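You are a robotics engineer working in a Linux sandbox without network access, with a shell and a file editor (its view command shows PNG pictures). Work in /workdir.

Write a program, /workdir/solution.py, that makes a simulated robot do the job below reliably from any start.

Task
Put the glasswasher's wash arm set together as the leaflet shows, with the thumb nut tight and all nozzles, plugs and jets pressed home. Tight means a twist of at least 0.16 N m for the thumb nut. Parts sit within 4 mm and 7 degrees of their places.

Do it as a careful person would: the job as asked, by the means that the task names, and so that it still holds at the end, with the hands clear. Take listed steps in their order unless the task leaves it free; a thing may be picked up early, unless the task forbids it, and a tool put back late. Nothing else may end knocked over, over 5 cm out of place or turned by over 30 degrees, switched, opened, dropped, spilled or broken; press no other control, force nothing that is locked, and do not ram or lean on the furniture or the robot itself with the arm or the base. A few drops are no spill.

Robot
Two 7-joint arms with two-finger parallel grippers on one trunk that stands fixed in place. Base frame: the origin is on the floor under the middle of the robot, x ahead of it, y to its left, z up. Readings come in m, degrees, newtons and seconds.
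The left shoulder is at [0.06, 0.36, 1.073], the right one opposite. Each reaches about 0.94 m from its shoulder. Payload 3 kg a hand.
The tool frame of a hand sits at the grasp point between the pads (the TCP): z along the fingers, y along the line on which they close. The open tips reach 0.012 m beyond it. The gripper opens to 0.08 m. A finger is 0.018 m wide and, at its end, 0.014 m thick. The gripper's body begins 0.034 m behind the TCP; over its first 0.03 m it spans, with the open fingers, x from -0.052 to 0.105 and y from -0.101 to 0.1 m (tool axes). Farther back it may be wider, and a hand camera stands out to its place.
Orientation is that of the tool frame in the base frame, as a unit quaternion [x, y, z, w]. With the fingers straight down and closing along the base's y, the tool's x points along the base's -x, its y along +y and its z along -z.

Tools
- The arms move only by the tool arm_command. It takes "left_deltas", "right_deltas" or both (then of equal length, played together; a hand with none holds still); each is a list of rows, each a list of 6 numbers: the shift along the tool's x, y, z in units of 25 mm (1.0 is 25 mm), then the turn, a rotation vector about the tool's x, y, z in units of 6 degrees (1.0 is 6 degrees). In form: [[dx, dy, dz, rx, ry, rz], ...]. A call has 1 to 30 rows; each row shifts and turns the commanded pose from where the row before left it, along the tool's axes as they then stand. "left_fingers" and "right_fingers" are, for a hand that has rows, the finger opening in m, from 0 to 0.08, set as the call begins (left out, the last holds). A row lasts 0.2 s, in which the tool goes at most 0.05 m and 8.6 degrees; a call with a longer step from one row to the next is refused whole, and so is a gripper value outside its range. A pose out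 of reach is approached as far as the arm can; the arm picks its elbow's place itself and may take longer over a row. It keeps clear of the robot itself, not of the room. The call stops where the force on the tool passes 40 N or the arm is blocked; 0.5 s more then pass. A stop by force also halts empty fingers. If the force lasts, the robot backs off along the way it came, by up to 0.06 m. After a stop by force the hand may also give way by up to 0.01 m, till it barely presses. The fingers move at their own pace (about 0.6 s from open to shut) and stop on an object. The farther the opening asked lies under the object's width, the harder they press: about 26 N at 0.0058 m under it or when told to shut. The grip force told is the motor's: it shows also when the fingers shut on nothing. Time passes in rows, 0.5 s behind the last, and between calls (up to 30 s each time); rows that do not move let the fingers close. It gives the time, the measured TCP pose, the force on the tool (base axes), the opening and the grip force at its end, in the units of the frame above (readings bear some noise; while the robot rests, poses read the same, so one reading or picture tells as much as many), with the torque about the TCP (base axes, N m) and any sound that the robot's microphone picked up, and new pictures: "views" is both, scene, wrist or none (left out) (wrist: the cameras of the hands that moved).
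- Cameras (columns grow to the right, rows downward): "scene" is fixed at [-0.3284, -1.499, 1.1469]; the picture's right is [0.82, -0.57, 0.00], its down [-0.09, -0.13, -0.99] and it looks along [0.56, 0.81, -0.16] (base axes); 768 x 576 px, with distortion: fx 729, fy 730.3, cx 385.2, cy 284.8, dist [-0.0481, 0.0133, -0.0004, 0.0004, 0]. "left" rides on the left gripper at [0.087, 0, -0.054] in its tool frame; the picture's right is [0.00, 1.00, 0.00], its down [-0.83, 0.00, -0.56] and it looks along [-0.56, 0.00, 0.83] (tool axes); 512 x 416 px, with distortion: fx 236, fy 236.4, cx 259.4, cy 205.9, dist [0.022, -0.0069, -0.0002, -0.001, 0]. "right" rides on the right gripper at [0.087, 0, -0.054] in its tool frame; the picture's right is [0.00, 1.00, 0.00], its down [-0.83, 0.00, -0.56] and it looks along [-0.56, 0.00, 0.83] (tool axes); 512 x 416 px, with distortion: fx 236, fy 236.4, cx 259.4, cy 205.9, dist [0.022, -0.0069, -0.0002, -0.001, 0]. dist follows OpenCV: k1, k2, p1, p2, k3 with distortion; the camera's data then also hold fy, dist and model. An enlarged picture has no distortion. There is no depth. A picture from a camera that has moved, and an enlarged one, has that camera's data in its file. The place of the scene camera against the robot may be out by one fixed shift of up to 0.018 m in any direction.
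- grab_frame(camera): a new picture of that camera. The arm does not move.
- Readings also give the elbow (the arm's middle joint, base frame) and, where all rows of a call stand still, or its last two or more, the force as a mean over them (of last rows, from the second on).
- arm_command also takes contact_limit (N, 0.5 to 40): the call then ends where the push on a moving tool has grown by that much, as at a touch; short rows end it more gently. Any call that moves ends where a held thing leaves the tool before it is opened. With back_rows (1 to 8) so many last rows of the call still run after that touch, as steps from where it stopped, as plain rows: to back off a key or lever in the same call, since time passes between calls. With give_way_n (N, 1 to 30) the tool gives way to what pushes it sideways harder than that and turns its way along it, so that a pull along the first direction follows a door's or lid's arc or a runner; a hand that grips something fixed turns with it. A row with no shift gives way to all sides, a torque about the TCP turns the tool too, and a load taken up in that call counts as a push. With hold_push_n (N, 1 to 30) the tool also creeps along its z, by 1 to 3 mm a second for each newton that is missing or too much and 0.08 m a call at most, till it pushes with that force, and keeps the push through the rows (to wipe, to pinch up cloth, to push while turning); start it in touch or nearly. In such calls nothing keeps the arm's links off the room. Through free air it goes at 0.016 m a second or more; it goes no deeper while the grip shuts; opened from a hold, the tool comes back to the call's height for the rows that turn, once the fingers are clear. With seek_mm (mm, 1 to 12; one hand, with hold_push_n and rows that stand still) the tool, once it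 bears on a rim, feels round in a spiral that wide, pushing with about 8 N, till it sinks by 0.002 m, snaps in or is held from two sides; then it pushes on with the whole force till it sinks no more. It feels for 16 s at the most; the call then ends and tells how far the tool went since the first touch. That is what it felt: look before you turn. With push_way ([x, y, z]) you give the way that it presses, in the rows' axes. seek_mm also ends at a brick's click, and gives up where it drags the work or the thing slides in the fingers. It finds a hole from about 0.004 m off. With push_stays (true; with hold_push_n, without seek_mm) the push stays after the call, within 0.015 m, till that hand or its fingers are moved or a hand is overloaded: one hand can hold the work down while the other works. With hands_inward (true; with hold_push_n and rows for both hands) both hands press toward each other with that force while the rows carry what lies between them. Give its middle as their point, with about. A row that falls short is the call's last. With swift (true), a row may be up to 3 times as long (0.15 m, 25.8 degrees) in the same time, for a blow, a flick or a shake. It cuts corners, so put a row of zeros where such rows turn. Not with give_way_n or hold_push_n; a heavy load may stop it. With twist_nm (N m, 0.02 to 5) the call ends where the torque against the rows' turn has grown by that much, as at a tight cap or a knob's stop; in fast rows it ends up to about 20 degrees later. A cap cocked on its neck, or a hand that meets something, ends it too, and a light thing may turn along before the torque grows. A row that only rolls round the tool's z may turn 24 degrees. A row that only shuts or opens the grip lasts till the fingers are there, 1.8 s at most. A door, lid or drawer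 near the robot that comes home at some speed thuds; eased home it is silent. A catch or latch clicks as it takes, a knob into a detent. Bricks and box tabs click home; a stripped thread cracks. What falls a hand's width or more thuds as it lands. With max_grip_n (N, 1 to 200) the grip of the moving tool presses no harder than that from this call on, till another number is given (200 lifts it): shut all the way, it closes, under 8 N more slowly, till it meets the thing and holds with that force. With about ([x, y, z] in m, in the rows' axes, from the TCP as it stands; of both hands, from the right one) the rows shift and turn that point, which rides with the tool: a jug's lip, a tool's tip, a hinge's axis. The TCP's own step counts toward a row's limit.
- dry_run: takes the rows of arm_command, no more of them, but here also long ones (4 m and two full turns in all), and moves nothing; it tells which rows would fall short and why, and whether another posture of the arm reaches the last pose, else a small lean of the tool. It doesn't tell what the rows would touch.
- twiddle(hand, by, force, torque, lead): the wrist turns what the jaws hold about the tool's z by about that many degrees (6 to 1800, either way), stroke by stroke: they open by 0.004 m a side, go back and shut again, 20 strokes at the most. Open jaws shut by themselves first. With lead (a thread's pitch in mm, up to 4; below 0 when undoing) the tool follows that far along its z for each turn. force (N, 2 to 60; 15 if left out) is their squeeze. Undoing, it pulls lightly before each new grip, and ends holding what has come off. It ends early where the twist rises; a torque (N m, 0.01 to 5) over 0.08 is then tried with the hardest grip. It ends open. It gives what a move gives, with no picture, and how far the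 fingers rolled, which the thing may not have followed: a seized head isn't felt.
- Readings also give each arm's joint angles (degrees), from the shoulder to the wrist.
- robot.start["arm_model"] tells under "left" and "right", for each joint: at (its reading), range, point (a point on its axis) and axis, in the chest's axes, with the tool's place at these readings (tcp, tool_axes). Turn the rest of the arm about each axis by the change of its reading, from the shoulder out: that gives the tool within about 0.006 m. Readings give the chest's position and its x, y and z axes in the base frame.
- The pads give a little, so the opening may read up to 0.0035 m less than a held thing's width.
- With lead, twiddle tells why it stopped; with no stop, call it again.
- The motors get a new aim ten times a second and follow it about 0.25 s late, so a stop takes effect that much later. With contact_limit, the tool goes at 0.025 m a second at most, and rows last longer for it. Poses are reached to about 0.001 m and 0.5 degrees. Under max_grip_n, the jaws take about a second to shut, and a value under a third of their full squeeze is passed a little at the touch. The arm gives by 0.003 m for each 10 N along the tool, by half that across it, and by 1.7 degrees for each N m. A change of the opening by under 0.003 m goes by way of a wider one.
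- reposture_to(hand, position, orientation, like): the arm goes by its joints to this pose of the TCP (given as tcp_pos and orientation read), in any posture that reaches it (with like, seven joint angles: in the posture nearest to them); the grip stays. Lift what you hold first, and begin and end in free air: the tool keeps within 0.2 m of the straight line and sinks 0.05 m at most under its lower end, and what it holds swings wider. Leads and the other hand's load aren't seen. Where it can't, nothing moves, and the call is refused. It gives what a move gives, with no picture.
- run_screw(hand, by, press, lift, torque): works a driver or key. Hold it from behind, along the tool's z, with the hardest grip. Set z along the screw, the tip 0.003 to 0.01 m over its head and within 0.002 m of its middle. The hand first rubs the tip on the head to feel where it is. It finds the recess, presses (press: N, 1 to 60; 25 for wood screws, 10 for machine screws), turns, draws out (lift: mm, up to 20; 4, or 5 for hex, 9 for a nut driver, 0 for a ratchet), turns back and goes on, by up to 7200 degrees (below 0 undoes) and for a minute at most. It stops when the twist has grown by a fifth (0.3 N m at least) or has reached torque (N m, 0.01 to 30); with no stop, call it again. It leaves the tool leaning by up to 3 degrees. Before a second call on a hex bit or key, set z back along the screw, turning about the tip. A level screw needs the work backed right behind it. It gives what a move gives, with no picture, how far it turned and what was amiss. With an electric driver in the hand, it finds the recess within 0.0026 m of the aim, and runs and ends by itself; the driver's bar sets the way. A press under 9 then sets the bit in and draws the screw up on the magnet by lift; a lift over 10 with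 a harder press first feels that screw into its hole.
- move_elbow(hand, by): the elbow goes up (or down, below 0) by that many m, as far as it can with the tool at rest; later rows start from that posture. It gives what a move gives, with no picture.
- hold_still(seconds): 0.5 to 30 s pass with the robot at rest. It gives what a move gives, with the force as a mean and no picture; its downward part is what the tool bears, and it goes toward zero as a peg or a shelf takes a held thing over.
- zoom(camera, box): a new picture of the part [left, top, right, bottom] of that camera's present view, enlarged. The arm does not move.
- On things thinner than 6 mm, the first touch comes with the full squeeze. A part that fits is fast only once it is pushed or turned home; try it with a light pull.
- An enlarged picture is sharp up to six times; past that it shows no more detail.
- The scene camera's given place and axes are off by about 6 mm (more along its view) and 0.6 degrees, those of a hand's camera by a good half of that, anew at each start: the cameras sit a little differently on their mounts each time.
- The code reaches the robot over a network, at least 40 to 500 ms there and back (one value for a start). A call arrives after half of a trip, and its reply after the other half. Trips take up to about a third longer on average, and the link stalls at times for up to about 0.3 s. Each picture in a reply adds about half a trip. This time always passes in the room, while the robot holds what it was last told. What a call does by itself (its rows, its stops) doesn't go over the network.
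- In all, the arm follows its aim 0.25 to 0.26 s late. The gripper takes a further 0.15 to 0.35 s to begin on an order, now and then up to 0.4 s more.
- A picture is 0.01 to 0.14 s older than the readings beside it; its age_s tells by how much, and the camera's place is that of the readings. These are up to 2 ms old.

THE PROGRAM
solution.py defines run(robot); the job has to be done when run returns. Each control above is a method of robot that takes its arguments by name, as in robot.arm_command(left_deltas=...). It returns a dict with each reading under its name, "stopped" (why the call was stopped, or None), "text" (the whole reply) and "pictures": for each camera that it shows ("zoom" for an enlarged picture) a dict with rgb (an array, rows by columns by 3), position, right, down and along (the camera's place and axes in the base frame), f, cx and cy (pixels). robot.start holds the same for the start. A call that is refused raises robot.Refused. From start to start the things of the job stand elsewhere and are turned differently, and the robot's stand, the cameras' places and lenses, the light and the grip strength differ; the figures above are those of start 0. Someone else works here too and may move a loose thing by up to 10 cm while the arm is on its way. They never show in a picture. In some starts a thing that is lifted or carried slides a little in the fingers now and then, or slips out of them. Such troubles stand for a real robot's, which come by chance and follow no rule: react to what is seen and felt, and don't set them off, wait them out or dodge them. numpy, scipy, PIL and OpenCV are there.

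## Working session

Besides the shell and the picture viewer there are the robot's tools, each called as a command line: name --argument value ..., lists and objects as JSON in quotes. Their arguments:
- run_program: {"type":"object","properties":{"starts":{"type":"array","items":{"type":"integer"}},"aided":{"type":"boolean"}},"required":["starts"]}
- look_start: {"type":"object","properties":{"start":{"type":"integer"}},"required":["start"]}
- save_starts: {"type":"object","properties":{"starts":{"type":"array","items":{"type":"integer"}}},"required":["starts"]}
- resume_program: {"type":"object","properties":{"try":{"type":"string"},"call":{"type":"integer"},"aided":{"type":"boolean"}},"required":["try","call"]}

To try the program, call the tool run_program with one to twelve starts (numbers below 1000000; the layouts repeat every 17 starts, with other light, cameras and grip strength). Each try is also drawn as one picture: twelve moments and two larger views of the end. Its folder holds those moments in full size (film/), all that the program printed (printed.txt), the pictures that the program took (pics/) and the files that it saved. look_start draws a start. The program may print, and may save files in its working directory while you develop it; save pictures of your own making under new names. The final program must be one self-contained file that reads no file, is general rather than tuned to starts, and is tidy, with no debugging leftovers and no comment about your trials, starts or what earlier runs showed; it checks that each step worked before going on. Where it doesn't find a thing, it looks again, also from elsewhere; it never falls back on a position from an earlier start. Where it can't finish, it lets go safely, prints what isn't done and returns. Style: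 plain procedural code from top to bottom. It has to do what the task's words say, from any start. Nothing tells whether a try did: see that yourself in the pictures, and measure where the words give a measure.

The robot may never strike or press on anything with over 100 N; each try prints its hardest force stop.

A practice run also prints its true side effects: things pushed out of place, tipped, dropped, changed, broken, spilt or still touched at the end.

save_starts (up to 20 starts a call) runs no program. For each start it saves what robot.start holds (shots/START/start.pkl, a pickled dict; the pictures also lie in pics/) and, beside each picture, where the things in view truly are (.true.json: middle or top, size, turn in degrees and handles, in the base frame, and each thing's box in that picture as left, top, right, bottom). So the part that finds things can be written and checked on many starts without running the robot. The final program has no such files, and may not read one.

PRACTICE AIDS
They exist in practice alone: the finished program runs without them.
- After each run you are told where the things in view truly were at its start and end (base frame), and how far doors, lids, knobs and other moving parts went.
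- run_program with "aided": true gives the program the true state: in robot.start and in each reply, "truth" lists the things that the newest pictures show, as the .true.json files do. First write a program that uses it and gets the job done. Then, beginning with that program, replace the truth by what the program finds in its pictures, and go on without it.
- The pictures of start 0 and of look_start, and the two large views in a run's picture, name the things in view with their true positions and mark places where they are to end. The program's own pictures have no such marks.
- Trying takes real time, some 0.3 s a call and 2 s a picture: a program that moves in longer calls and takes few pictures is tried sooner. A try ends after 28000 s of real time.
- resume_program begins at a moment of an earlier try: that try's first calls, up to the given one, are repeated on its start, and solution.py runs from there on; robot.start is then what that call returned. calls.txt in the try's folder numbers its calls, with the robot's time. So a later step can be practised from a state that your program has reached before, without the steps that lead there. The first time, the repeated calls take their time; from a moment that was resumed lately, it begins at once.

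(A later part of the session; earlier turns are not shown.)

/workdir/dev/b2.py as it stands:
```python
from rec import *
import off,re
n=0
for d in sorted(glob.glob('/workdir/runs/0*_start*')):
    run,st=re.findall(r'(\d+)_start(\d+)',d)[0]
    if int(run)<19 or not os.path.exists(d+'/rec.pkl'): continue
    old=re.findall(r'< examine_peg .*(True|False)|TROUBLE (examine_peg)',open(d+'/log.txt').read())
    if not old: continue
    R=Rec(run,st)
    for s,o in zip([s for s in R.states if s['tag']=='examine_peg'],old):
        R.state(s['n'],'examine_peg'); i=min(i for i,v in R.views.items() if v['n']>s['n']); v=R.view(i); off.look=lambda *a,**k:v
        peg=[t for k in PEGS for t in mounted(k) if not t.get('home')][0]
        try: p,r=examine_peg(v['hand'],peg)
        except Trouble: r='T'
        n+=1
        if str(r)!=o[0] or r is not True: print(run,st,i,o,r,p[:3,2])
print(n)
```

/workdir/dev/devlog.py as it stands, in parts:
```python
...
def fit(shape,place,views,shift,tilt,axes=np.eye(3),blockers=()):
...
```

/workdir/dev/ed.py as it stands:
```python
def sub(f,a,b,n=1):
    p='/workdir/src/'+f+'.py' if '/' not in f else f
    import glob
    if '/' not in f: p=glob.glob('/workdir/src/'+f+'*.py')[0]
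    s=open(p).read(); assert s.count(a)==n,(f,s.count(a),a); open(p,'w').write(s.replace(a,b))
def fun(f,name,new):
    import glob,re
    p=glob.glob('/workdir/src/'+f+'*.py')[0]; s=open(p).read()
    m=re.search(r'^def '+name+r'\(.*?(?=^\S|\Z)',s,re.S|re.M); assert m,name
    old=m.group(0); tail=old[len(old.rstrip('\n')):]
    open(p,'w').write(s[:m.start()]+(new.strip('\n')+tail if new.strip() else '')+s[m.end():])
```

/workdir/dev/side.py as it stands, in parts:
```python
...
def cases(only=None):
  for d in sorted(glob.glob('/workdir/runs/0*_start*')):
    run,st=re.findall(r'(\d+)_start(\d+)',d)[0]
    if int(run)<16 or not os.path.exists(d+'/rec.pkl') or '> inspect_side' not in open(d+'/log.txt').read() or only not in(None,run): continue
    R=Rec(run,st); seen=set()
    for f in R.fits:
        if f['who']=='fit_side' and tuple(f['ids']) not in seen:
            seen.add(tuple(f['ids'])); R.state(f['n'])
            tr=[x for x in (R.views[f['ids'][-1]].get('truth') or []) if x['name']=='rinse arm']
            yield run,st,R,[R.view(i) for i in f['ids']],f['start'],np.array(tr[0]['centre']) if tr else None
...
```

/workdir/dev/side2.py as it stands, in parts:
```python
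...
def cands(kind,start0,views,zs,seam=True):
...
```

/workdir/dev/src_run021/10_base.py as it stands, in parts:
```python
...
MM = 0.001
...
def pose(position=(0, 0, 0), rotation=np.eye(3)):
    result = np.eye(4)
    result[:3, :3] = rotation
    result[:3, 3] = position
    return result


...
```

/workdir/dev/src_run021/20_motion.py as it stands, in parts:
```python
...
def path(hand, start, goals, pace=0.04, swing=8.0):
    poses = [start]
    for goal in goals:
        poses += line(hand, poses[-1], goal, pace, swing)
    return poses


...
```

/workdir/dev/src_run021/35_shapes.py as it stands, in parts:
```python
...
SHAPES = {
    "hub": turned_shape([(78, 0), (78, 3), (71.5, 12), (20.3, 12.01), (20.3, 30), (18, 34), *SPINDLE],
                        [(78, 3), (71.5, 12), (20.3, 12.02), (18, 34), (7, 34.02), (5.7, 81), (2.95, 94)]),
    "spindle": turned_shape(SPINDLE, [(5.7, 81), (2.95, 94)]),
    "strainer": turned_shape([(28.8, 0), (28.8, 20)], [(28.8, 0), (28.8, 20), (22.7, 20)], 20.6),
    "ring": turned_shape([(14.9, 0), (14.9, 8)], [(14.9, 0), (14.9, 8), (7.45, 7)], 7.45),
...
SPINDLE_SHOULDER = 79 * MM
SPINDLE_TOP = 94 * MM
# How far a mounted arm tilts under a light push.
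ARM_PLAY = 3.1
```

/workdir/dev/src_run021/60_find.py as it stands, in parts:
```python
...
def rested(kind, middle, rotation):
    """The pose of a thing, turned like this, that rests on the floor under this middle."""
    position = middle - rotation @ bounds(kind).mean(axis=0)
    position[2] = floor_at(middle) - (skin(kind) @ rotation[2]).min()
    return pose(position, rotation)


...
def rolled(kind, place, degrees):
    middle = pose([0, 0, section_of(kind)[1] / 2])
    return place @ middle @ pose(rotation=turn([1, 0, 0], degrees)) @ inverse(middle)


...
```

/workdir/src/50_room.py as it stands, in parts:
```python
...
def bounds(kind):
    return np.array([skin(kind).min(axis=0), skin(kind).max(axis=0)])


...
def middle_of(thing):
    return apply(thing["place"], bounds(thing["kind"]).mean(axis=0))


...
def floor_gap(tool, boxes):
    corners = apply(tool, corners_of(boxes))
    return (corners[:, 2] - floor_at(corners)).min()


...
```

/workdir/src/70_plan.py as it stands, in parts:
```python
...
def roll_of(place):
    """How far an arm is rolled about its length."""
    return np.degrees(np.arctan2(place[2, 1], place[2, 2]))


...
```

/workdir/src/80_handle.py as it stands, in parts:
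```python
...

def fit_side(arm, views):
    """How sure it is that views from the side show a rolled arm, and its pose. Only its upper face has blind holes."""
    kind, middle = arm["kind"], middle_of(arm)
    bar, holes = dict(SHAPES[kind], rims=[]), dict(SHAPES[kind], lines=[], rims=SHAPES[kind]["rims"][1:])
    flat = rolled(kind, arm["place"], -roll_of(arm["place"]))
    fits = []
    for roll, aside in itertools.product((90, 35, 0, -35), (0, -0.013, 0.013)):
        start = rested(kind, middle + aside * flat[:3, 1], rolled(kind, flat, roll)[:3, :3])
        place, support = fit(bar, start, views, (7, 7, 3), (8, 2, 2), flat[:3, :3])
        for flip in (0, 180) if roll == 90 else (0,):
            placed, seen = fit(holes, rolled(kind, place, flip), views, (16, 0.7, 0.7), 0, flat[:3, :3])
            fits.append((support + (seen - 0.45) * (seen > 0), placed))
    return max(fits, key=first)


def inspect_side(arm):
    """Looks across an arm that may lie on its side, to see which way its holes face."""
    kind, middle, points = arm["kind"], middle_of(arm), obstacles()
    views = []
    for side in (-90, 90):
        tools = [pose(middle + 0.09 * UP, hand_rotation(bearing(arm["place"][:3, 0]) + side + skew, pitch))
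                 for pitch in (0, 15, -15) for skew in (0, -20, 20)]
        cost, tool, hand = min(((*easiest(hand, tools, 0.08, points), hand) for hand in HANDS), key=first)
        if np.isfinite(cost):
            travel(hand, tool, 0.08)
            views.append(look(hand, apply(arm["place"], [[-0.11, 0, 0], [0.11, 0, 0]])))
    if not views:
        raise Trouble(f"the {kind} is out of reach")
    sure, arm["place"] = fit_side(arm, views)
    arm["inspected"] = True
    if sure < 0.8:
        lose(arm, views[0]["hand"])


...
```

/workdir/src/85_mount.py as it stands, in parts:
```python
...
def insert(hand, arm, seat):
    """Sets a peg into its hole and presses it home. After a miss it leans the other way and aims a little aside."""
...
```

```bash
cd /workdir; cat src/85_mount.py
```

```text
# ---------------------------------------------------------------- putting parts on the spindle

def tool_for(thing, place, lift=0.0):
    """The tool pose that holds the load this far above a place."""
    return shifted(place, lift * UP) @ inverse(thing["in hand"])


def sees_hub(hand):
    """Whether the hand's camera plainly shows the hub where it should be."""
    hub = things_of("hub")[0]
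    view = look(hand, apply(hub["place"], circle(0.075, 0.012)), 6 * MM)
    return fit(SHAPES["hub"], hub["place"], [view], (3, 3, 0), 0, blockers=others_near(hub))[1] > 0.47


def sight_spindle(hand, base, seat):
    """Looks at the hand's load and the spindle together. Returns the load's seat as that picture has it."""
    hub = things_of("hub")[0]
    in_saddle = base["kind"] == "wash arm"
    spindle = apply(hub["place"], [0.06 * UP, SPINDLE_TOP * UP])
    view = look_with_load(hand, spindle, 0.03 if in_saddle else 8 * MM)
    start = pose([*seat[:2, 3], hub["place"][2, 3]])
    place, support = fit(SHAPES["spindle"], start, [view], (5, 5, 0), 0, blockers=others_near(hub))
    if support < 0.4 or distance(place, hub["place"]) > 5 * MM:
        raise Trouble("the hub is not where it was")
    yaw = bearing(base["place"][:3, 0])
    spun = bearing(follow_arm(base, view)[:3, 0]) - yaw if in_saddle else 0
    return pose([*place[:2, 3], seat[2, 3]], turn(UP, spun) @ seat[:3, :3])


def over_spindle(hand, base, seat):
    """Brings the hand's load just above the spindle's tip. Returns its seat as the camera has it."""
    thing = load_of(hand)
    clear = bench["table"] + SPINDLE_TOP - seat[2, 3]
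    hover = tool_for(thing, seat, clear + 0.022)
    hides_spindle = thing["kind"] in ARMS or (thing["kind"] == "strainer" and angle_between(hover[:3, 2], -UP) < 20)
    aside = 0.045 * hides_spindle * hover[:3, 1] * np.sign((shoulder(hand) - hover[:3, 3]) @ hover[:3, 1])
    travel(hand, shifted(hover, aside))
    if not sees_hub(hand):
        measure_hub()
        travel(hand, shifted(hover, aside))
    seat = sight_spindle(hand, base, seat)
    ease_down(hand, tool_for(thing, seat, clear), (18, 13, 8))
    if hides_spindle:
        look_with_load(hand, [seat[:3, 3] + clear * UP])
    else:
        seat = sight_spindle(hand, base, seat)
    ease_down(hand, tool_for(thing, seat, clear), (3,))
    return seat


def work_past(hand, seat, shoulder_height):
    """Eases the load down past a shoulder of the spindle, feeling round for the place where it sinks deepest.

    Returns its seat as that was felt.
    """
    thing = load_of(hand)
    lowest, middle = np.inf, seat
    for offset in (0 * UP, *(1.5 * MM * level(yaw) for yaw in (0, 120, 240, 180, 300, 60))):
        felt, height = shifted(middle, offset), shoulder_height + 6 * MM
        for twist_by in (0, 0, 7):
            heights = np.arange(height, shoulder_height - 4 * MM, -0.6 * MM) - seat[2, 3]
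            twists = twist_by * np.sin(np.linspace(0, np.pi * (len(heights) // 4), len(heights)))
            tools = [tool_for(thing, felt @ pose(rotation=turn(UP, a)), z) for z, a in zip(heights, twists)]
            if move(hand, *tools, pace=4 * MM, contact_limit=4):
                felt = pose([*(held_place(hand)[:2, 3] + force(hand)[:2] * 0.12 * MM), seat[2, 3]], seat[:3, :3])
            check_hold(hand)
            height = held_place(hand)[2, 3]
            if height < shoulder_height - 0.8 * MM:
                return felt
        lowest, middle = min((lowest, middle), (height, felt), key=first)
    raise Trouble(f"the {thing['kind']} caught on the spindle")


def slide_down(hand, seat):
    """Lowers the load along the spindle, as far as the hand can go with it."""
    thing = load_of(hand)
    lift = release_lift(thing, seat)
    shoulder_height = bench["table"] + (BOSS_SHOULDER if thing["kind"] == "strainer" else SPINDLE_SHOULDER)
    if seat[2, 3] + lift < shoulder_height - 4 * MM:
        seat = work_past(hand, seat, shoulder_height)
    for _ in range(4):
        goal = tool_for(thing, seat, lift or -0.5 * MM)
        move(hand, goal, pace=3 * MM, rest=1, contact_limit=9)
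        check_hold(hand)
        if tcp(hand)[2, 3] < goal[2, 3] + 3 * MM:
            return
        seat = pose([*held_place(hand)[:2, 3], seat[2, 3]], seat[:3, :3])


def height_over_seat(hand, kind, seat):
    """How far above its seat a part sits on the spindle, or None if it is not to be seen there."""
    rises = np.arange(0, bench["table"] + SPINDLE_TOP - seat[2, 3], 6 * MM)
    view = look(hand, [outline_points(kind, shifted(seat, rise * UP)) for rise in rises], 0.012)
    blockers, tilt = others_near({"place": seat}), (2, 2, 8 * (kind in ARMS))
    fits = []
    for rise in rises:
        fits.append(fit(SHAPES[kind], shifted(seat, rise * UP), [view], (1.5, 1.5, 3), tilt, seat[:3, :3], blockers))
        if fits[0][1] > 0.7:
            break
    place, support = max(fits, key=second)
    return (place - seat)[2, 3] if support > 0.5 else None


def slide_on(hand, base, seat):
    """Puts the strainer, a ring or an arm on the spindle. One that slips on the way may have landed there, too."""
    thing = load_of(hand)
    kind = thing["kind"]
    try:
        aim = over_spindle(hand, base, seat)
        seat = pose(seat[:3, 3], aim[:3, :3])
        slide_down(hand, aim)
    except Trouble:
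        if load_of(hand):
            raise
    let_go(hand, 0.07)
    forget(thing)
    rise = height_over_seat(hand, kind, seat)
    if rise is None or rise > 3.5 * MM:
        yaw = bearing(seat[:3, 3] - shoulder(hand)) - 45 * SIDE[hand]
        travel(hand, pose(things_of("hub")[0]["place"][:3, 3] + 0.15 * UP, hand_rotation(yaw)), 0.08)
        rise = height_over_seat(hand, kind, seat)
    if rise is None:
        raise Trouble(f"the {kind} is not on the spindle")
    if rise < 3.5 * MM:
        bench["things"].append({"kind": kind, "place": seat, "on": base, "home": True})
    else:
        bench["things"].append({"kind": kind, "place": shifted(seat, rise * UP), "askew": True})


def start_nut(hand, base, seat):
    """Sets the thumb nut on the spindle and turns it until its thread has caught."""
    nut = load_of(hand)
    aim = over_spindle(hand, base, seat)
    if not fit_to_mount(nut):
        raise Trouble("the thumb nut has turned in the fingers")
    axis = [float(v) for v in nut["in hand"][:3, 3]]
    move(hand, tool_for(nut, aim, 4 * MM), pace=1.5 * MM, rest=1, contact_limit=3)
    call("arm_command", **{hand + "_deltas": [[0, 0, 0, 0, 0, NUT_START_TURN / 90]] * 15}, hold_push_n=4, about=axis)
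    rig["aim"][hand] = tcp(hand)
    height = held_place(hand)[2, 3]
    if height > bench["table"] + SPINDLE_TOP - 3 * MM:
        raise Trouble("the thumb nut did not find the spindle")
    nut.update(on=base, place=pose([*seat[:2, 3], max(height, seat[2, 3])]))
    let_go(hand, 0.03)


def tighten_nut():
    """Runs the thumb nut down until it is tight, and feels whether its top is then as low as it should be."""
    nut, hub = mounted("nut")[0], things_of("hub")[0]
    axis = hub["place"][:3, 3]
    hand, rotation = hand_for_spindle()
    tool = pinch(axis, rotation, nut["place"][2, 3] + 7 * MM)
    travel(hand, shifted(tool, 0.04 * UP), 0.048)
    ease_down(hand, tool, (24, 12, 0))
    if set_fingers(hand, width_of("nut") - 6 * MM) < width_of("nut") - 4 * MM:
        let_go(hand)
        lose(nut, hand)
    for _ in range(6):
        stopped = call("twiddle", hand=hand, by=1500, force=20, torque=0.25, lead=1.25)["stopped"]
        if stopped:
            break
    rig["aim"][hand] = tcp(hand)
    hub["measured"] = False
    lift_hand(hand, 0.04)
    seat = shifted(hub["place"], STACK[-1][1] * MM * UP)
    top = pinch(axis, rotation, seat[2, 3] + bounds("nut")[1, 2])
    move(hand, shifted(top, 0.016 * UP), rest=3, fingers=0)
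    rise = feel_height(hand, top, 6 * MM)
    nut["place"] = shifted(seat, rise * UP)
    if "twist" not in str(stopped) or rise > 2.5 * MM:
        raise Trouble("the thumb nut is not tight")
    nut["home"] = True


# ---------------------------------------------------------------- putting pegs into their holes

def peg_over_hole(hand, arm, expected, hole):
    """Looks at the held peg and the hole. Returns the arm's pose, and where the peg's foot is from the hole."""
    view = look_with_load(hand, [apply(expected, hole)], 0.025)
    place, support = fit(SHAPES[arm["kind"]], expected, [view], (1.5, 1, 0.7), (1, 1.5, 4), expected[:3, :3],
                         others_near(arm))
    if support > 0.42:
        note_spin(arm, place)
    foot = (view["tool"] @ load_of(hand)["in hand"])[:3, 3]
    return place, apply(inverse(place), foot) - hole


def press_in(hand):
    """Pushes down, harder if need be, until a peg snaps in, and then eases off. Returns how far the hand sank."""
    snaps, start = rig["snaps"], tcp(hand)
    for newtons in (12, 17):
        if rig["snaps"] == snaps:
            push_down(hand, newtons)
    sank = (start - tcp(hand))[2, 3]
    push_down(hand, 2)
    return sank


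def askew_poses(kind, seat):
    """The poses in which a peg may be left at a hole: on its rim, cocked in it, or lying with one end over it."""
    (stem_radius, stem), (head_radius, _) = SHAPES[kind]["profile"][2:4]
    cocked = np.degrees(np.arctan2(stem, stem_radius + head_radius))
    poses = [shifted(seat, stem * UP)]
    for yaw in range(0, 360, 30):
        heel = -stem_radius * level(yaw)
        poses.append(seat @ pose(stem * UP + heel, turn(level(yaw + 90), cocked)) @ pose(-heel))
        for lean, over in ((82, stem + 6 * MM), (90, -stem_radius)):
            poses.append(seat @ pose((stem + head_radius) * UP, turn(level(yaw + 90), lean)) @ pose(-over * UP))
    return poses


def examine_peg(hand, peg):
    """Takes a close look at a peg that was left at its hole. Returns its pose, and whether it stands in the hole."""
    kind, arm, blockers = peg["kind"], peg["on"], others_near(peg)
    view = look(hand, outline_points(kind, peg["place"]), 0.035)
    seat = follow_arm(arm, view) @ inverse(arm["place"]) @ peg["place"]
    place, support = fit(SHAPES[kind], shifted(seat, 2 * MM * UP), [view], (1, 1, 4), 2, blockers=blockers)
    fits = [(support + 0.08, place, True)]
    for start in askew_poses(kind, seat) if support < 0.75 else ():
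        place, support = fit(SHAPES[kind], start, [view], (4, 4, 2), (10, 10, 12), blockers=blockers)
        fits.append((support, place, False))
    fits = [entry for entry in fits if entry[0] > 0.55 and colour_match(kind, entry[1], view) == 1]
    if not fits:
        lose(peg, hand)
    return max(fits, key=first)[1:]


def dip_in(hand, seat, outward, side):
    """Lowers a peg leaning, so that the edge of its foot finds the hole, and rights it on the way down.

    The arm sags a little under it. The peg leans to the given side, outward or inward, if the hand has room for that.
    """
    peg, points = load_of(hand), obstacles()
    stem, sag = stem_of(peg["kind"]), np.radians(ARM_PLAY) * np.linalg.norm(outward) / MM

    def tool_at(depth, aside, lean):
        rotation = turn(np.cross(UP, outward), lean) @ seat[:3, :3]
        return tool_for(peg, pose(seat[:3, 3] + aside * MM * unit(outward), rotation), stem - depth * MM)

    for side in (side, -side, 0):
        lowest = tool_at(4, 0, 9 * side)
        if clearances(lowest, peg["grip"], points)[0] > 3 * MM and spare_reach(hand, lowest) > 0:
            break
    move(hand, tool_at(-3, 0.4 - 2 * side, 9 * side), swing=3, rest=1)
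    steps = (tool_at(min(0.5 * sag, 3), 0.4 - 2 * side, 9 * side),
             tool_at(min(0.8 * sag, 4), 0.4 + 0.5 * side, 9 * side), tool_at(min(sag + 2, 6), 0.6, 2))
    stopped = move(hand, *steps, pace=0.6 * MM, swing=1.5, contact_limit=3)
    stopped = stopped or move(hand, tool_at(stem / MM + 8, 0.6, 3), pace=1.5 * MM, contact_limit=3)
    if "passed its limit" in str(stopped):
        raise Trouble(f"the {peg['kind']} met something hard")
    push_down(hand, 4)


def went_in(hand, arm, sunk, hole):
    """Presses on a peg that stands in or squarely on its hole. Tells whether it is then deep enough to be let go."""
    peg, snaps = load_of(hand), rig["snaps"]
    deepest = -stem_of(peg["kind"]) - 4 * MM
    sunk, foot = peg_over_hole(hand, arm, sunk, hole)
    if foot[2] < deepest or np.linalg.norm(foot[:2]) > (3 if foot[2] < -1.5 * MM else 2) * MM:
        return False
    sank = press_in(hand)
    if rig["snaps"] > snaps:
        return True
    foot = peg_over_hole(hand, arm, sunk, hole)[1]
    aside = (sunk[:3, :2] @ foot[:2]) @ tcp(hand)[:3, 1]
    return (deepest < foot[2] < -4.5 * MM and np.linalg.norm(foot[:2]) < 3 * MM and abs(aside) < 1.3 * MM
            and sank > 3.3 * MM and peg["last support"] > 0.62)


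def insert(hand, arm, seat):
    """Sets a peg into its hole and presses it home. After a miss it leans the other way and aims a little aside."""
    peg = load_of(hand)
    kind, stem, snaps = peg["kind"], stem_of(peg["kind"]), rig["snaps"]
    on_arm = inverse(arm["place"]) @ seat
    hole = on_arm[:3, 3] + stem * UP
    travel(hand, tool_for(peg, seat, stem + 0.035))
    for side, depth in ((1, 0), (-1, 0), (1, 1.3), (-1, -1.3), (-1, 2.4), (1, -2.4)):
        place = track_arm(hand, arm, apply(arm["place"], hole))
        if peg["support"] < 0.45 and peg.get("moves", 0) < 3:
            raise Trouble(f"the {kind} is not in the fingers as expected")
        offset = depth * MM * level(bearing(tcp(hand)[:3, 1]) - 90)
        ease_down(hand, shifted(tool_for(peg, place @ on_arm, stem), offset), (16, 8, 4))
        place = peg_over_hole(hand, arm, place, hole)[0]
        aim = pose(apply(place, hole) - stem * UP + offset, (arm["place"] @ on_arm)[:3, :3])
        outward = (aim - place)[:3, 3] * [1, 1, 0]
        dip_in(hand, aim, outward, side)
        sunk = pose(place[:3, 3], turn(np.cross(UP, outward), ARM_PLAY) @ arm["place"][:3, :3])
        if rig["snaps"] > snaps or went_in(hand, arm, sunk, hole):
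            break
        if lift_hand(hand, 0.012, contact_limit=8) and force(hand)[2] < -4:
            break
        move(hand, tool_for(peg, aim, stem + 0.02), pace=5 * MM, rest=1)
    else:
        fail_at(hand, tool_for(peg, seat), f"the {kind} did not go into its hole")
    peg.update(on=arm, place=arm["place"] @ on_arm, home=rig["snaps"] > snaps)
    let_go(hand, 0.05, 6 * MM)


def stand_on_nut(hand, perch):
    """Stands a peg that is held sideways on the thumb nut, where there is room to take it anew from above."""
    peg = load_of(hand)
    travel(hand, tool_for(peg, perch, 0.035))
    look_with_load(hand, [perch[:3, 3]])
    set_down(hand, tool_for(peg, perch), perch)


def take_back(peg, place):
    """Takes up again a peg that was left askew at its hole."""
    kind, points = peg["kind"], obstacles(but=peg)
    head, tips = apply(place, (stem_of(kind) + 6 * MM) * UP), peg["place"][2, 3] + stem_of(kind) + 2 * MM
    yaws = [yaw for yaw in YAWS if abs(place[:3, 2] @ level(yaw + 90)) < 0.2]
    tools = [pinch(head, hand_rotation(yaw, pitch), tips) for yaw in yaws for pitch in (0, -15, 15)]
    width = width_of(kind) + SPARE_OPENING
    cost, tool, hand = min(((*easiest(hand, tools, width, points), hand) for hand in HANDS), key=first)
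    if not np.isfinite(cost):
        return spin_aside()
    travel(hand, shifted(tool, HOVER * UP), width)
    descend(hand, tool)
    forget(peg)
    peg = {"kind": kind, "place": place, "askew": True}
    close_on(hand, peg, tool)
    bench["things"].append(peg)
    lift_hand(hand, 0.05)


def press_home(peg):
    """Presses a peg that stands in its hole with the shut fingertips, until it snaps in or is felt to be home."""
    def planner():
        crown, points = apply(peg["place"], bounds(peg["kind"])[1, 2] * UP), obstacles(but=peg)
        tools = [pinch(crown, hand_rotation(yaw), crown[2] + 3.5 * MM) for yaw in YAWS]
        return min(((*easiest(hand, tools, 0.0, points), hand) for hand in HANDS), key=first)

    (cost, tool, hand), spin = best_spin(planner)
    if spin:
        spin_arms(spin)
        cost, tool, hand = planner()
    if not np.isfinite(cost):
        raise Trouble(f"a {peg['kind']} is out of reach")
    travel(hand, shifted(tool, 0.045 * UP), 0.0)
    was, snaps = peg["place"], rig["snaps"]
    place, in_hole = examine_peg(hand, peg)
    if not in_hole:
        return take_back(peg, place)
    tool = peg["place"] @ inverse(was) @ tool
    ease_down(hand, tool, (14, 8))
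    move(hand, shifted(tool, -0.014 * UP), pace=2 * MM, contact_limit=3)
    press_in(hand)
    sag = np.radians(ARM_PLAY) * distance(peg["place"], peg["on"]["place"])
    proud = (tcp(hand) - tool)[2, 3] + 3.5 * MM + sag
    peg["home"] = rig["snaps"] > snaps or -1.5 * MM < proud < 2 * MM
    move(hand, shifted(tool, 0.04 * UP), pace=0.012, rest=1)
    if not peg["home"]:
        fail_at(hand, tool, f"a {peg['kind']} is not pressed home")


# ---------------------------------------------------------------- the job

def next_part(kind):
    """The loose part to take next: those that stand upright and near the hub come first.

    Of the last two, one that lies comes first, so that it still has a choice of seats.
    """
    parts = loose(kind)
    if not parts:
        spin_aside()
        raise Trouble(f"no loose {kind} is to be seen")
    wanted = [part for part in parts if perched(part) or (attitude(part["place"]) == "upright") == (len(parts) > 2)]
    return min(wanted or parts, key=lambda part: distance(part["place"], things_of("hub")[0]["place"]))


def fetch(thing):
    """One move toward having a thing in hand: a closer look, turning the arms away, taking it up or drawing it out."""
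    if thing["kind"] in ARMS and not thing.get("inspected") and (on_its_side(thing) or thing.get("doubtful")):
        return inspect_side(thing)
    for direct in (True, False):
        (cost, hand, tool), spin = best_spin(lambda: best_grasp(thing, direct))
        if cost < (12 + 6 * thing.get("moves", 0) if direct else np.inf):
            return spin_arms(spin) if spin else take(hand, thing, tool)
    (cost, hand, tool, way), spin = best_spin(lambda: best_drag(thing))
    if not np.isfinite(cost):
        return make_room(thing)
    return spin_arms(spin) if spin else drag(hand, thing, tool, way)


def bring(hand):
    """One move toward fitting the hand's load. A part that cannot be fitted as it is held is laid down afresh."""
    thing = load_of(hand)
    (cost, base, seat), spin = best_spin(lambda: best_seat(hand, thing, obstacles()))
    if not np.isfinite(cost):
        put_down(hand)
    elif spin:
        spin_arms(spin)
    elif base["kind"] == "nut":
        stand_on_nut(hand, seat)
    elif thing["kind"] in PEGS:
        insert(hand, base, seat)
    elif thing["kind"] == "nut":
        start_nut(hand, base, seat)
    else:
        slide_on(hand, base, seat)


def finished(kind):
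    return [thing for thing in mounted(kind) if thing.get("home")]


def add_part(kind, count):
    """Works on until this many parts of a kind are fitted."""
    for _ in range(16):
        holding = [hand for hand in HANDS if load_of(hand)]
        unfinished = [thing for thing in mounted(kind) if not thing.get("home")]
        if len(finished(kind)) >= count:
            return
        if not any(hub.get("measured") for hub in things_of("hub")):
            measure_hub()
        elif holding:
            bring(holding[0])
        elif not unfinished:
            fetch(next_part(kind))
        elif kind == "nut":
            tighten_nut()
        else:
            press_home(unfinished[0])
    raise Trouble(f"the {kind} could not be brought to its place")


def check_set():
    """Looks the set over from two sides. A peg or the upper ring that is not seen in its place is not done."""
    if not things_of("hub")[0].get("measured"):
        measure_hub()
    hand, outlooks = outlooks_on_hub()
    ring, pegs = mounted("ring")[-1], [peg for kind in PEGS for peg in mounted(kind)]
    supports, matches = [], []
    for outlook in outlooks:
        travel(hand, outlook)
        view = look(hand, outline_points("ring", ring["place"]), 0.04)
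        supports.append(fit(SHAPES["ring"], ring["place"], [view], 2, 2, blockers=others_near(ring))[1])
        view = look_wide(hand)
        arms = {kind: follow_arm(mounted(kind)[0], view) for kind in ARMS}
        places = [arms[peg["on"]["kind"]] @ inverse(peg["on"]["place"]) @ peg["place"] for peg in pegs]
        matches.append([colour_match(peg["kind"], place, view) for peg, place in zip(pegs, places)])
    ring["home"] = np.mean(supports) > 0.6
    for peg, match in zip(pegs, np.max(matches, axis=0)):
        peg["home"] = match > 0.8


def persist(step, *arguments):
    """Does a step. After a trouble it empties the hands, looks the bench over and has another go."""
    for attempt in range(12):
        try:
            if attempt:
                withdraw()
                survey()
            return step(*arguments)
        except (Trouble, rig["robot"].Refused) as trouble:
            print(f"Trouble: {trouble}.")
    raise Trouble("too many attempts have failed")


def assemble():
    """Follows the leaflet: the stack on the spindle from the bottom up, then nozzles, plugs and jets."""
    get_ready()
    persist(survey)
    persist(feel_table)
    order = [kind for kind, _ in STACK] + [kind for kind in PEGS for _ in range(COUNTS[kind])]
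    for index, kind in enumerate(order):
        persist(add_part, kind, order[:index + 1].count(kind))
    persist(check_set)
    for kind in PEGS:
        persist(add_part, kind, COUNTS[kind])


def stand_clear():
    """Leaves both hands empty and away from the work. Where no free spot is found, a load is set straight down."""
    try:
        withdraw()
    except (Trouble, rig["robot"].Refused):
        for hand in filter(load_of, HANDS):
            move(hand, shifted(tcp(hand), (bench["table"] - tcp(hand)[2, 3]) * UP), pace=5 * MM, contact_limit=3)
            let_go(hand)
    for hand in HANDS:
        try:
            park(hand)
        except (Trouble, rig["robot"].Refused) as trouble:
            print(f"Trouble: {trouble}.")


def run(robot):
    rig.update(robot=robot, reading=robot.start, correction={}, lens={}, mount={}, white={}, snaps=0,
               failed={hand: [] for hand in HANDS})
    bench.update(things=[], surveys=0)
    call("hold_still", seconds=0.5)
    rig["aim"] = {hand: tcp(hand) for hand in HANDS}
    try:
        assemble()
    except (Trouble, robot.Refused) as trouble:
        print(f"Stopped: {trouble}.")
    left = [f"{count - len(finished(kind))} x {kind}" for kind, count in COUNTS.items()
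            if kind != "hub" and len(finished(kind)) < count]
    print(f"Not fitted: {', '.join(left)}." if left else "The wash arm set is together.")
    if "table" in bench:
        stand_clear()
```

```bash
cd /workdir/dev; cat > side3.py <<'E'
from side import *
import pickle
exec(open('side2.py').read().split("res=[]")[0].split("from side import *")[1])
res=[]
for run,st,R,views,start,tr in cases():
    ids=[v['id'] for v in views]; res.append((run,st,ids,tr,cands('rinse arm',start,views,1.5)))
pickle.dump(res,open('/tmp/side3.pkl','wb'))
for w in (.5,.35,.25):
  print('w',w)
  for run,st,ids,tr,out in res:
    sc=lambda o:o[0]+w*(o[1]-.45)*(o[1]>0)-30*abs(o[2])
    out.sort(key=sc,reverse=True); b=out[0]; alt=[o for o in out if o[3][:3,2]@b[3][:3,2]<.9][0]
    f=lambda o:f"{sc(o):.2f} s{o[0]:.2f} h{o[1]:.2f} roll{roll_of(o[3]):.0f}"
    print(' ',run,st,ids,f(b),'| alt',f(alt))
E
time python3 side3.py
```

```text
w 0.5
  016 30 [55, 56] 1.03 s0.91 h0.75 roll-91 | alt 0.73 s0.78 h0.36 roll86
  017 37 [38, 39] 0.25 s0.57 h0.25 roll-36 | alt 0.22 s0.34 h0.34 roll-0
  017 47 [32, 33] 0.90 s0.92 h0.41 roll-91 | alt 0.82 s0.80 h0.58 roll88
  018 64 [32, 33] 0.98 s0.96 h0.58 roll-90 | alt 0.85 s0.80 h0.56 roll91
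  018 64 [45] 1.03 s0.88 h0.82 roll41 | alt 0.96 s0.96 h0.00 roll89
  018 64 [53, 54] 0.99 s0.86 h0.75 roll88 | alt 0.62 s0.70 h0.32 roll-91
  018 64 [65, 66] 0.96 s0.86 h0.71 roll88 | alt 0.66 s0.71 h0.40 roll-91
  018 64 [71, 72] 0.72 s0.82 h0.34 roll90 | alt 0.65 s0.70 h0.40 roll-97
  019 81 [32, 33] 0.89 s0.96 h0.38 roll-90 | alt 0.78 s0.82 h0.48 roll90
  019 81 [38, 39] 0.82 s0.90 h0.36 roll-92 | alt 0.51 s0.57 h0.38 roll35
  019 81 [47, 48] 0.93 s0.90 h0.59 roll91 | alt 0.69 s0.76 h0.45 roll-93
  020 98 [32, 33] 0.89 s0.96 h0.39 roll-90 | alt 0.79 s0.81 h0.52 roll90
  020 98 [46, 47] 1.06 s0.92 h0.80 roll-90 | alt 0.63 s0.71 h0.40 roll91
  023 132 [32, 33] 0.91 s0.95 h0.38 roll-91 | alt 0.74 s0.75 h0.44 roll90
  023 132 [38, 39] 0.81 s0.88 h0.37 roll-91 | alt 0.58 s0.78 h0.13 roll86
  023 132 [47, 48] 0.96 s0.91 h0.59 roll90 | alt 0.65 s0.74 h0.38 roll-95
  023 132 [55, 56] 0.96 s0.91 h0.60 roll90 | alt 0.74 s0.84 h0.26 roll21
  023 132 [67, 68] 0.93 s0.89 h0.58 roll90 | alt 0.68 s0.74 h0.46 roll-95
w 0.35
  016 30 [55, 56] 0.99 s0.91 h0.75 roll-91 | alt 0.75 s0.78 h0.36 roll86
  017 37 [38, 39] 0.28 s0.57 h0.25 roll-36 | alt 0.24 s0.36 h0.29 roll34
  017 47 [32, 33] 0.90 s0.92 h0.41 roll-91 | alt 0.81 s0.80 h0.58 roll88
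  018 64 [32, 33] 0.96 s0.96 h0.58 roll-90 | alt 0.83 s0.80 h0.56 roll91
  018 64 [45] 0.97 s0.88 h0.82 roll41 | alt 0.96 s0.96 h0.00 roll89
  018 64 [53, 54] 0.95 s0.86 h0.75 roll88 | alt 0.65 s0.70 h0.32 roll-91
  018 64 [65, 66] 0.92 s0.86 h0.71 roll88 | alt 0.69 s0.80 h0.25 roll-42
  018 64 [71, 72] 0.74 s0.82 h0.34 roll90 | alt 0.65 s0.70 h0.40 roll-97
  019 81 [32, 33] 0.90 s0.96 h0.38 roll-90 | alt 0.78 s0.82 h0.48 roll90
  019 81 [38, 39] 0.83 s0.90 h0.36 roll-92 | alt 0.52 s0.57 h0.38 roll35
  019 81 [47, 48] 0.91 s0.90 h0.59 roll91 | alt 0.69 s0.76 h0.45 roll-93
  020 98 [32, 33] 0.90 s0.96 h0.39 roll-90 | alt 0.78 s0.81 h0.52 roll90
  020 98 [46, 47] 1.01 s0.92 h0.80 roll-90 | alt 0.63 s0.71 h0.40 roll91
  023 132 [32, 33] 0.92 s0.95 h0.38 roll-91 | alt 0.74 s0.75 h0.44 roll90
  023 132 [38, 39] 0.82 s0.88 h0.37 roll-91 | alt 0.62 s0.78 h0.13 roll86
  023 132 [47, 48] 0.94 s0.91 h0.59 roll90 | alt 0.66 s0.74 h0.38 roll-95
  023 132 [55, 56] 0.94 s0.91 h0.60 roll90 | alt 0.77 s0.84 h0.26 roll21
  023 132 [67, 68] 0.91 s0.89 h0.58 roll90 | alt 0.68 s0.74 h0.46 roll-95
w 0.25
  016 30 [55, 56] 0.96 s0.91 h0.75 roll-91 | alt 0.76 s0.78 h0.36 roll86
  017 37 [38, 39] 0.30 s0.57 h0.25 roll-36 | alt 0.25 s0.36 h0.29 roll34
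  017 47 [32, 33] 0.90 s0.92 h0.41 roll-91 | alt 0.79 s0.80 h0.58 roll88
  018 64 [32, 33] 0.95 s0.96 h0.58 roll-90 | alt 0.82 s0.80 h0.56 roll91
  018 64 [45] 0.96 s0.96 h0.00 roll89 | alt 0.94 s0.88 h0.82 roll41
  018 64 [53, 54] 0.92 s0.86 h0.75 roll88 | alt 0.66 s0.70 h0.32 roll-91
  018 64 [65, 66] 0.89 s0.86 h0.71 roll88 | alt 0.71 s0.80 h0.25 roll-42
  018 64 [71, 72] 0.75 s0.82 h0.34 roll90 | alt 0.66 s0.70 h0.40 roll-97
  019 81 [32, 33] 0.91 s0.96 h0.38 roll-90 | alt 0.77 s0.82 h0.48 roll90
  019 81 [38, 39] 0.84 s0.90 h0.36 roll-92 | alt 0.52 s0.57 h0.38 roll35
  019 81 [47, 48] 0.89 s0.90 h0.59 roll91 | alt 0.69 s0.76 h0.45 roll-93
  020 98 [32, 33] 0.91 s0.96 h0.39 roll-90 | alt 0.78 s0.81 h0.52 roll90
  020 98 [46, 47] 0.98 s0.92 h0.80 roll-90 | alt 0.64 s0.71 h0.40 roll91
  023 132 [32, 33] 0.92 s0.95 h0.38 roll-91 | alt 0.74 s0.75 h0.44 roll90
  023 132 [38, 39] 0.83 s0.88 h0.37 roll-91 | alt 0.66 s0.78 h0.13 roll86
  023 132 [47, 48] 0.92 s0.91 h0.59 roll90 | alt 0.66 s0.74 h0.38 roll-95
  023 132 [55, 56] 0.93 s0.91 h0.60 roll90 | alt 0.79 s0.84 h0.26 roll21
  023 132 [67, 68] 0.90 s0.89 h0.58 roll90 | alt 0.67 s0.74 h0.46 roll-95
real	0m34.376s
user	0m33.794s
sys	0m0.408s
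```

```bash
cd /workdir/dev; timeout 500 python3 b2.py | tail -20
```

```text
019 79 114 ('False', '') False [ 0.037 -0.095  0.995]
019 83 63 ('False', '') False [ 0.337 -0.931  0.139]
022 127 135 ('', 'examine_peg') False [-0.977 -0.214  0.018]
43
```

```bash
cd /workdir; python3 - <<'E'
import sys
sys.path.insert(0,'/workdir/dev')
from ed import *
fun('80','fit_side','''def fit_side(arm, views):
    """How sure it is that views from the side show a rolled arm, and its pose.

    Only its upper face has blind holes, and a seam runs along its flanks near the lower face.
    """
    kind, middle = arm["kind"], middle_of(arm)
    shape, (low, high) = SHAPES[kind], SHAPES[kind]["boxes"][0]
    seams = [[(low[0], y, ARM_SEAM), (high[0], y, ARM_SEAM)] for y in (low[1], high[1])]
    bar = dict(shape, rims=[], lines=np.vstack([shape["lines"], seams]))
    holes = dict(shape, rims=shape["rims"][1:], lines=[])
    flat = rolled(kind, arm["place"], -roll_of(arm["place"]))
    fits = []
    for roll, aside in itertools.product((90, -90, 35, 0, -35), (0, -0.013, 0.013)):
        start = rested(kind, middle + aside * flat[:3, 1], rolled(kind, flat, roll)[:3, :3])
        place, support = fit(bar, start, views, (7, 7, 1.5), (8 if abs(roll) == 35 else 3, 2, 2), flat[:3, :3])
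        place, seen = fit(holes, place, views, (16, 0.7, 0.7), 0, flat[:3, :3])
        fits.append((support + (seen - 0.45) * (seen > 0) / 4 - 30 * abs(floor_gap(place, bounds(kind)[None])), place))
    return max(fits, key=first)
''')
sub('80','if sure < 0.8:','if sure < 0.7:')
sub('35','SPINDLE_TOP = 94 * MM\n','SPINDLE_TOP = 94 * MM\nARM_SEAM = 4 * MM\n')
E
grep -n TIPPING_ROLL src/*; grep -n "def best_resting_place" -A32 src/70*; grep -n "def grasps" -A45 src/70*; for d in runs/016_start30 runs/017_start47 runs/018_start64 runs/019_start81 runs/020_start98 runs/023_start132; do echo $d; grep -n "ease_over\|inspect_side\|put_down" $d/log.txt | head -12; done
```

```text
src/70_plan.py:12:TIPPING_ROLL = 29
src/70_plan.py:303:        roll = -TIPPING_ROLL * np.sign(axes[1, 2]) * (abs(axes[1, 2]) > 0.82)
319:def best_resting_place(hand, thing):
320-    """Where to put a part down so that it can be taken up again to be fitted, as (tool pose, the part's pose)."""
321-    kind, points, width = thing["kind"], obstacles(), opening(hand) + SPARE_OPENING
322-    pitch, roll, upward = laying_lean(thing)
323-    best = (np.inf, None, None)
324-    for spot_cost, spot in free_spots(tcp(hand)[:3, 3])[:150]:
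325-        if spot_cost + 1.5 > best[0]:
326-            break
327-        for yaw in range(0, 360, 30):
328-            rotation = hand_rotation(yaw, pitch, roll)
329-            held = rotation @ thing["in hand"][:3, :3]
330-            tool = off_floor(rested(kind, spot, held) @ inverse(thing["in hand"]), width)
331-            cost = spot_cost + effort(hand, tool, width, points, best[0] - spot_cost, thing)
332-            middle = spot + 0.012 * np.sign(roll) * unit(rotation[:, 1] * [1, 1, 0])
333-            place = rested(kind, middle, turn_between(rotation @ upward, UP) @ held)
334-            cost += crowding(gap(bounds(kind)[None], place, points), 0.015)
335-            if cost < best[0] and lies_on_table(kind, place):
336-                cost += retake_cost({"kind": kind, "place": place}, points, best[0] - cost)
337-                best = min(best, (cost, tool, place), key=first)
338-    if best[1] is None:
339-        raise Trouble(f"there is no room to put the {kind} down")
340-    return best[1:]
341-
342-
94:def grasps(thing, direct):
95-    """Ways to grip a thing, as (cost, tool poses that hold it alike). From a direct one it can be fitted at once."""
96-    kind, rest = thing["kind"], attitude(thing["place"])
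97-    if kind in ARMS and abs(roll_of(thing["place"])) < 20:
98-        return flat_arm_grasps(thing)
99-    if kind in ARMS:
100-        return [] if direct else rolled_arm_grasps(thing)
101-    if rest == "lying":
102-        return (leaning_grasps(thing) if kind in PEGS else []) + ([] if direct else lying_grasps(thing))
103-    if rest == "upside down" and kind in (*PEGS, "nut"):
104-        return [] if direct else upside_down_grasps(thing)
105-    pitches = [0] if direct and kind == "nut" else [0, 12, -12, 24, -24, -36, -47]
106-    if direct:
107-        return upright_grasps(thing, pitches, YAWS)
108-    return upright_grasps(thing, pitches + [6, -6, 18, -18, -30], range(0, 360, 5))
109-
110-
111-def open_seats(kind, sideways):
112-    """Where the next part of this kind may go, as (cost, what it goes on, pose).
113-
114-    Inner holes are filled first. A peg that is held sideways may take any hole, or else be stood on the thumb nut.
115-    """
116-    if kind in PEGS and sideways:
117-        perches = [(PERCH_COST, nut, pose(top_of(nut))) for nut in mounted("nut")]
118-        return [(0, arm, seat) for arm, seat in empty_holes(kind)] + perches
119-    if kind in PEGS:
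120-        holes = [(distance(seat, arm["place"]), arm, seat) for arm, seat in empty_holes(kind)]
121-        return [(0, arm, seat) for radius, arm, seat in holes if radius < holes[0][0] + 0.01]
122-    hub = things_of("hub")[0]
123-    height = [z for name, z in STACK if name == kind][len(mounted(kind))]
124-    seat = shifted(hub["place"], height * MM * UP)
125-    if kind == "wash arm":
126-        return [(spread_cost(seat, yaw), hub, pose(seat[:3, 3], turn(UP, yaw))) for yaw in range(0, 180, 15)]
127-    if kind == "rinse arm":
128-        wash = mounted("wash arm")[0]
129-        return [(0, wash, pose(seat[:3, 3], wash["place"][:3, :3] @ turn(UP, 90)))]
130-    return [(0, hub, seat)]
131-
132-
133-def spread_cost(seat, yaw):
134-    """A cost for this bearing of the wash arm: its ends should be alike in reach and not hang over loose parts."""
135-    place = pose(seat[:3, 3], turn(UP, yaw))
136-    reach = abs(level(yaw) @ unit((seat[:3, 3] - shoulder("right")) * [1, 1, 0]))
137-    covered = 0
138-    for thing in bench["things"]:
139-        if thing["kind"] in (*PEGS, "ring", "nut") and not thing.get("on"):
runs/016_start30
298: > inspect_side <rinse arm [351.5, 283.8, 750.8]>
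342: > put_down left
347:  > ease_over left
396: > put_down left
runs/017_start47
163: > inspect_side <rinse arm [353.1, 283.9, 751.9]>
210: > put_down left
215:  > ease_over left
runs/018_start64
164: > inspect_side <rinse arm [357.2, 283.2, 749.4]>
211: > put_down left
216:  > ease_over left
288: > inspect_side <rinse arm [833.4, 469.9, 754.4]>
367: > inspect_side <rinse arm [852.1, 412.3, 752.3]>
397:  !! TROUBLE inspect_side the rinse arm is not where it was
474: > inspect_side <rinse arm [851.7, 412.2, 753.0]>
521: > put_down left
526:  > ease_over left
541: > inspect_side <rinse arm [820.7, 417.4, 740.4]>
588: > put_down left
593:  > ease_over left
runs/019_start81
173: > inspect_side <rinse arm [356.0, 283.3, 750.8]>
220: > put_down left
225:  > ease_over left
240: > inspect_side <rinse arm [818.8, 404.8, 740.1]>
320: > inspect_side <rinse arm [834.1, 400.1, 752.6]>
368: > put_down left
373:  > ease_over left
runs/020_start98
168: > inspect_side <rinse arm [356.9, 282.5, 750.3]>
215: > put_down left
220:  > ease_over left
290: > inspect_side <rinse arm [825.6, 401.4, 739.7]>
338: > put_down left
343:  > ease_over left
runs/023_start132
178: > inspect_side <rinse arm [356.3, 283.9, 749.3]>
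225: > put_down left
230:  > ease_over left
245: > inspect_side <rinse arm [819.7, 405.8, 740.4]>
325: > inspect_side <rinse arm [823.7, 400.4, 753.8]>
355:  !! TROUBLE inspect_side the rinse arm is not where it was
399: > inspect_side <rinse arm [824.3, 400.8, 753.6]>
429:  !! TROUBLE inspect_side the rinse arm is not where it was
506: > inspect_side <rinse arm [824.3, 400.6, 753.8]>
```

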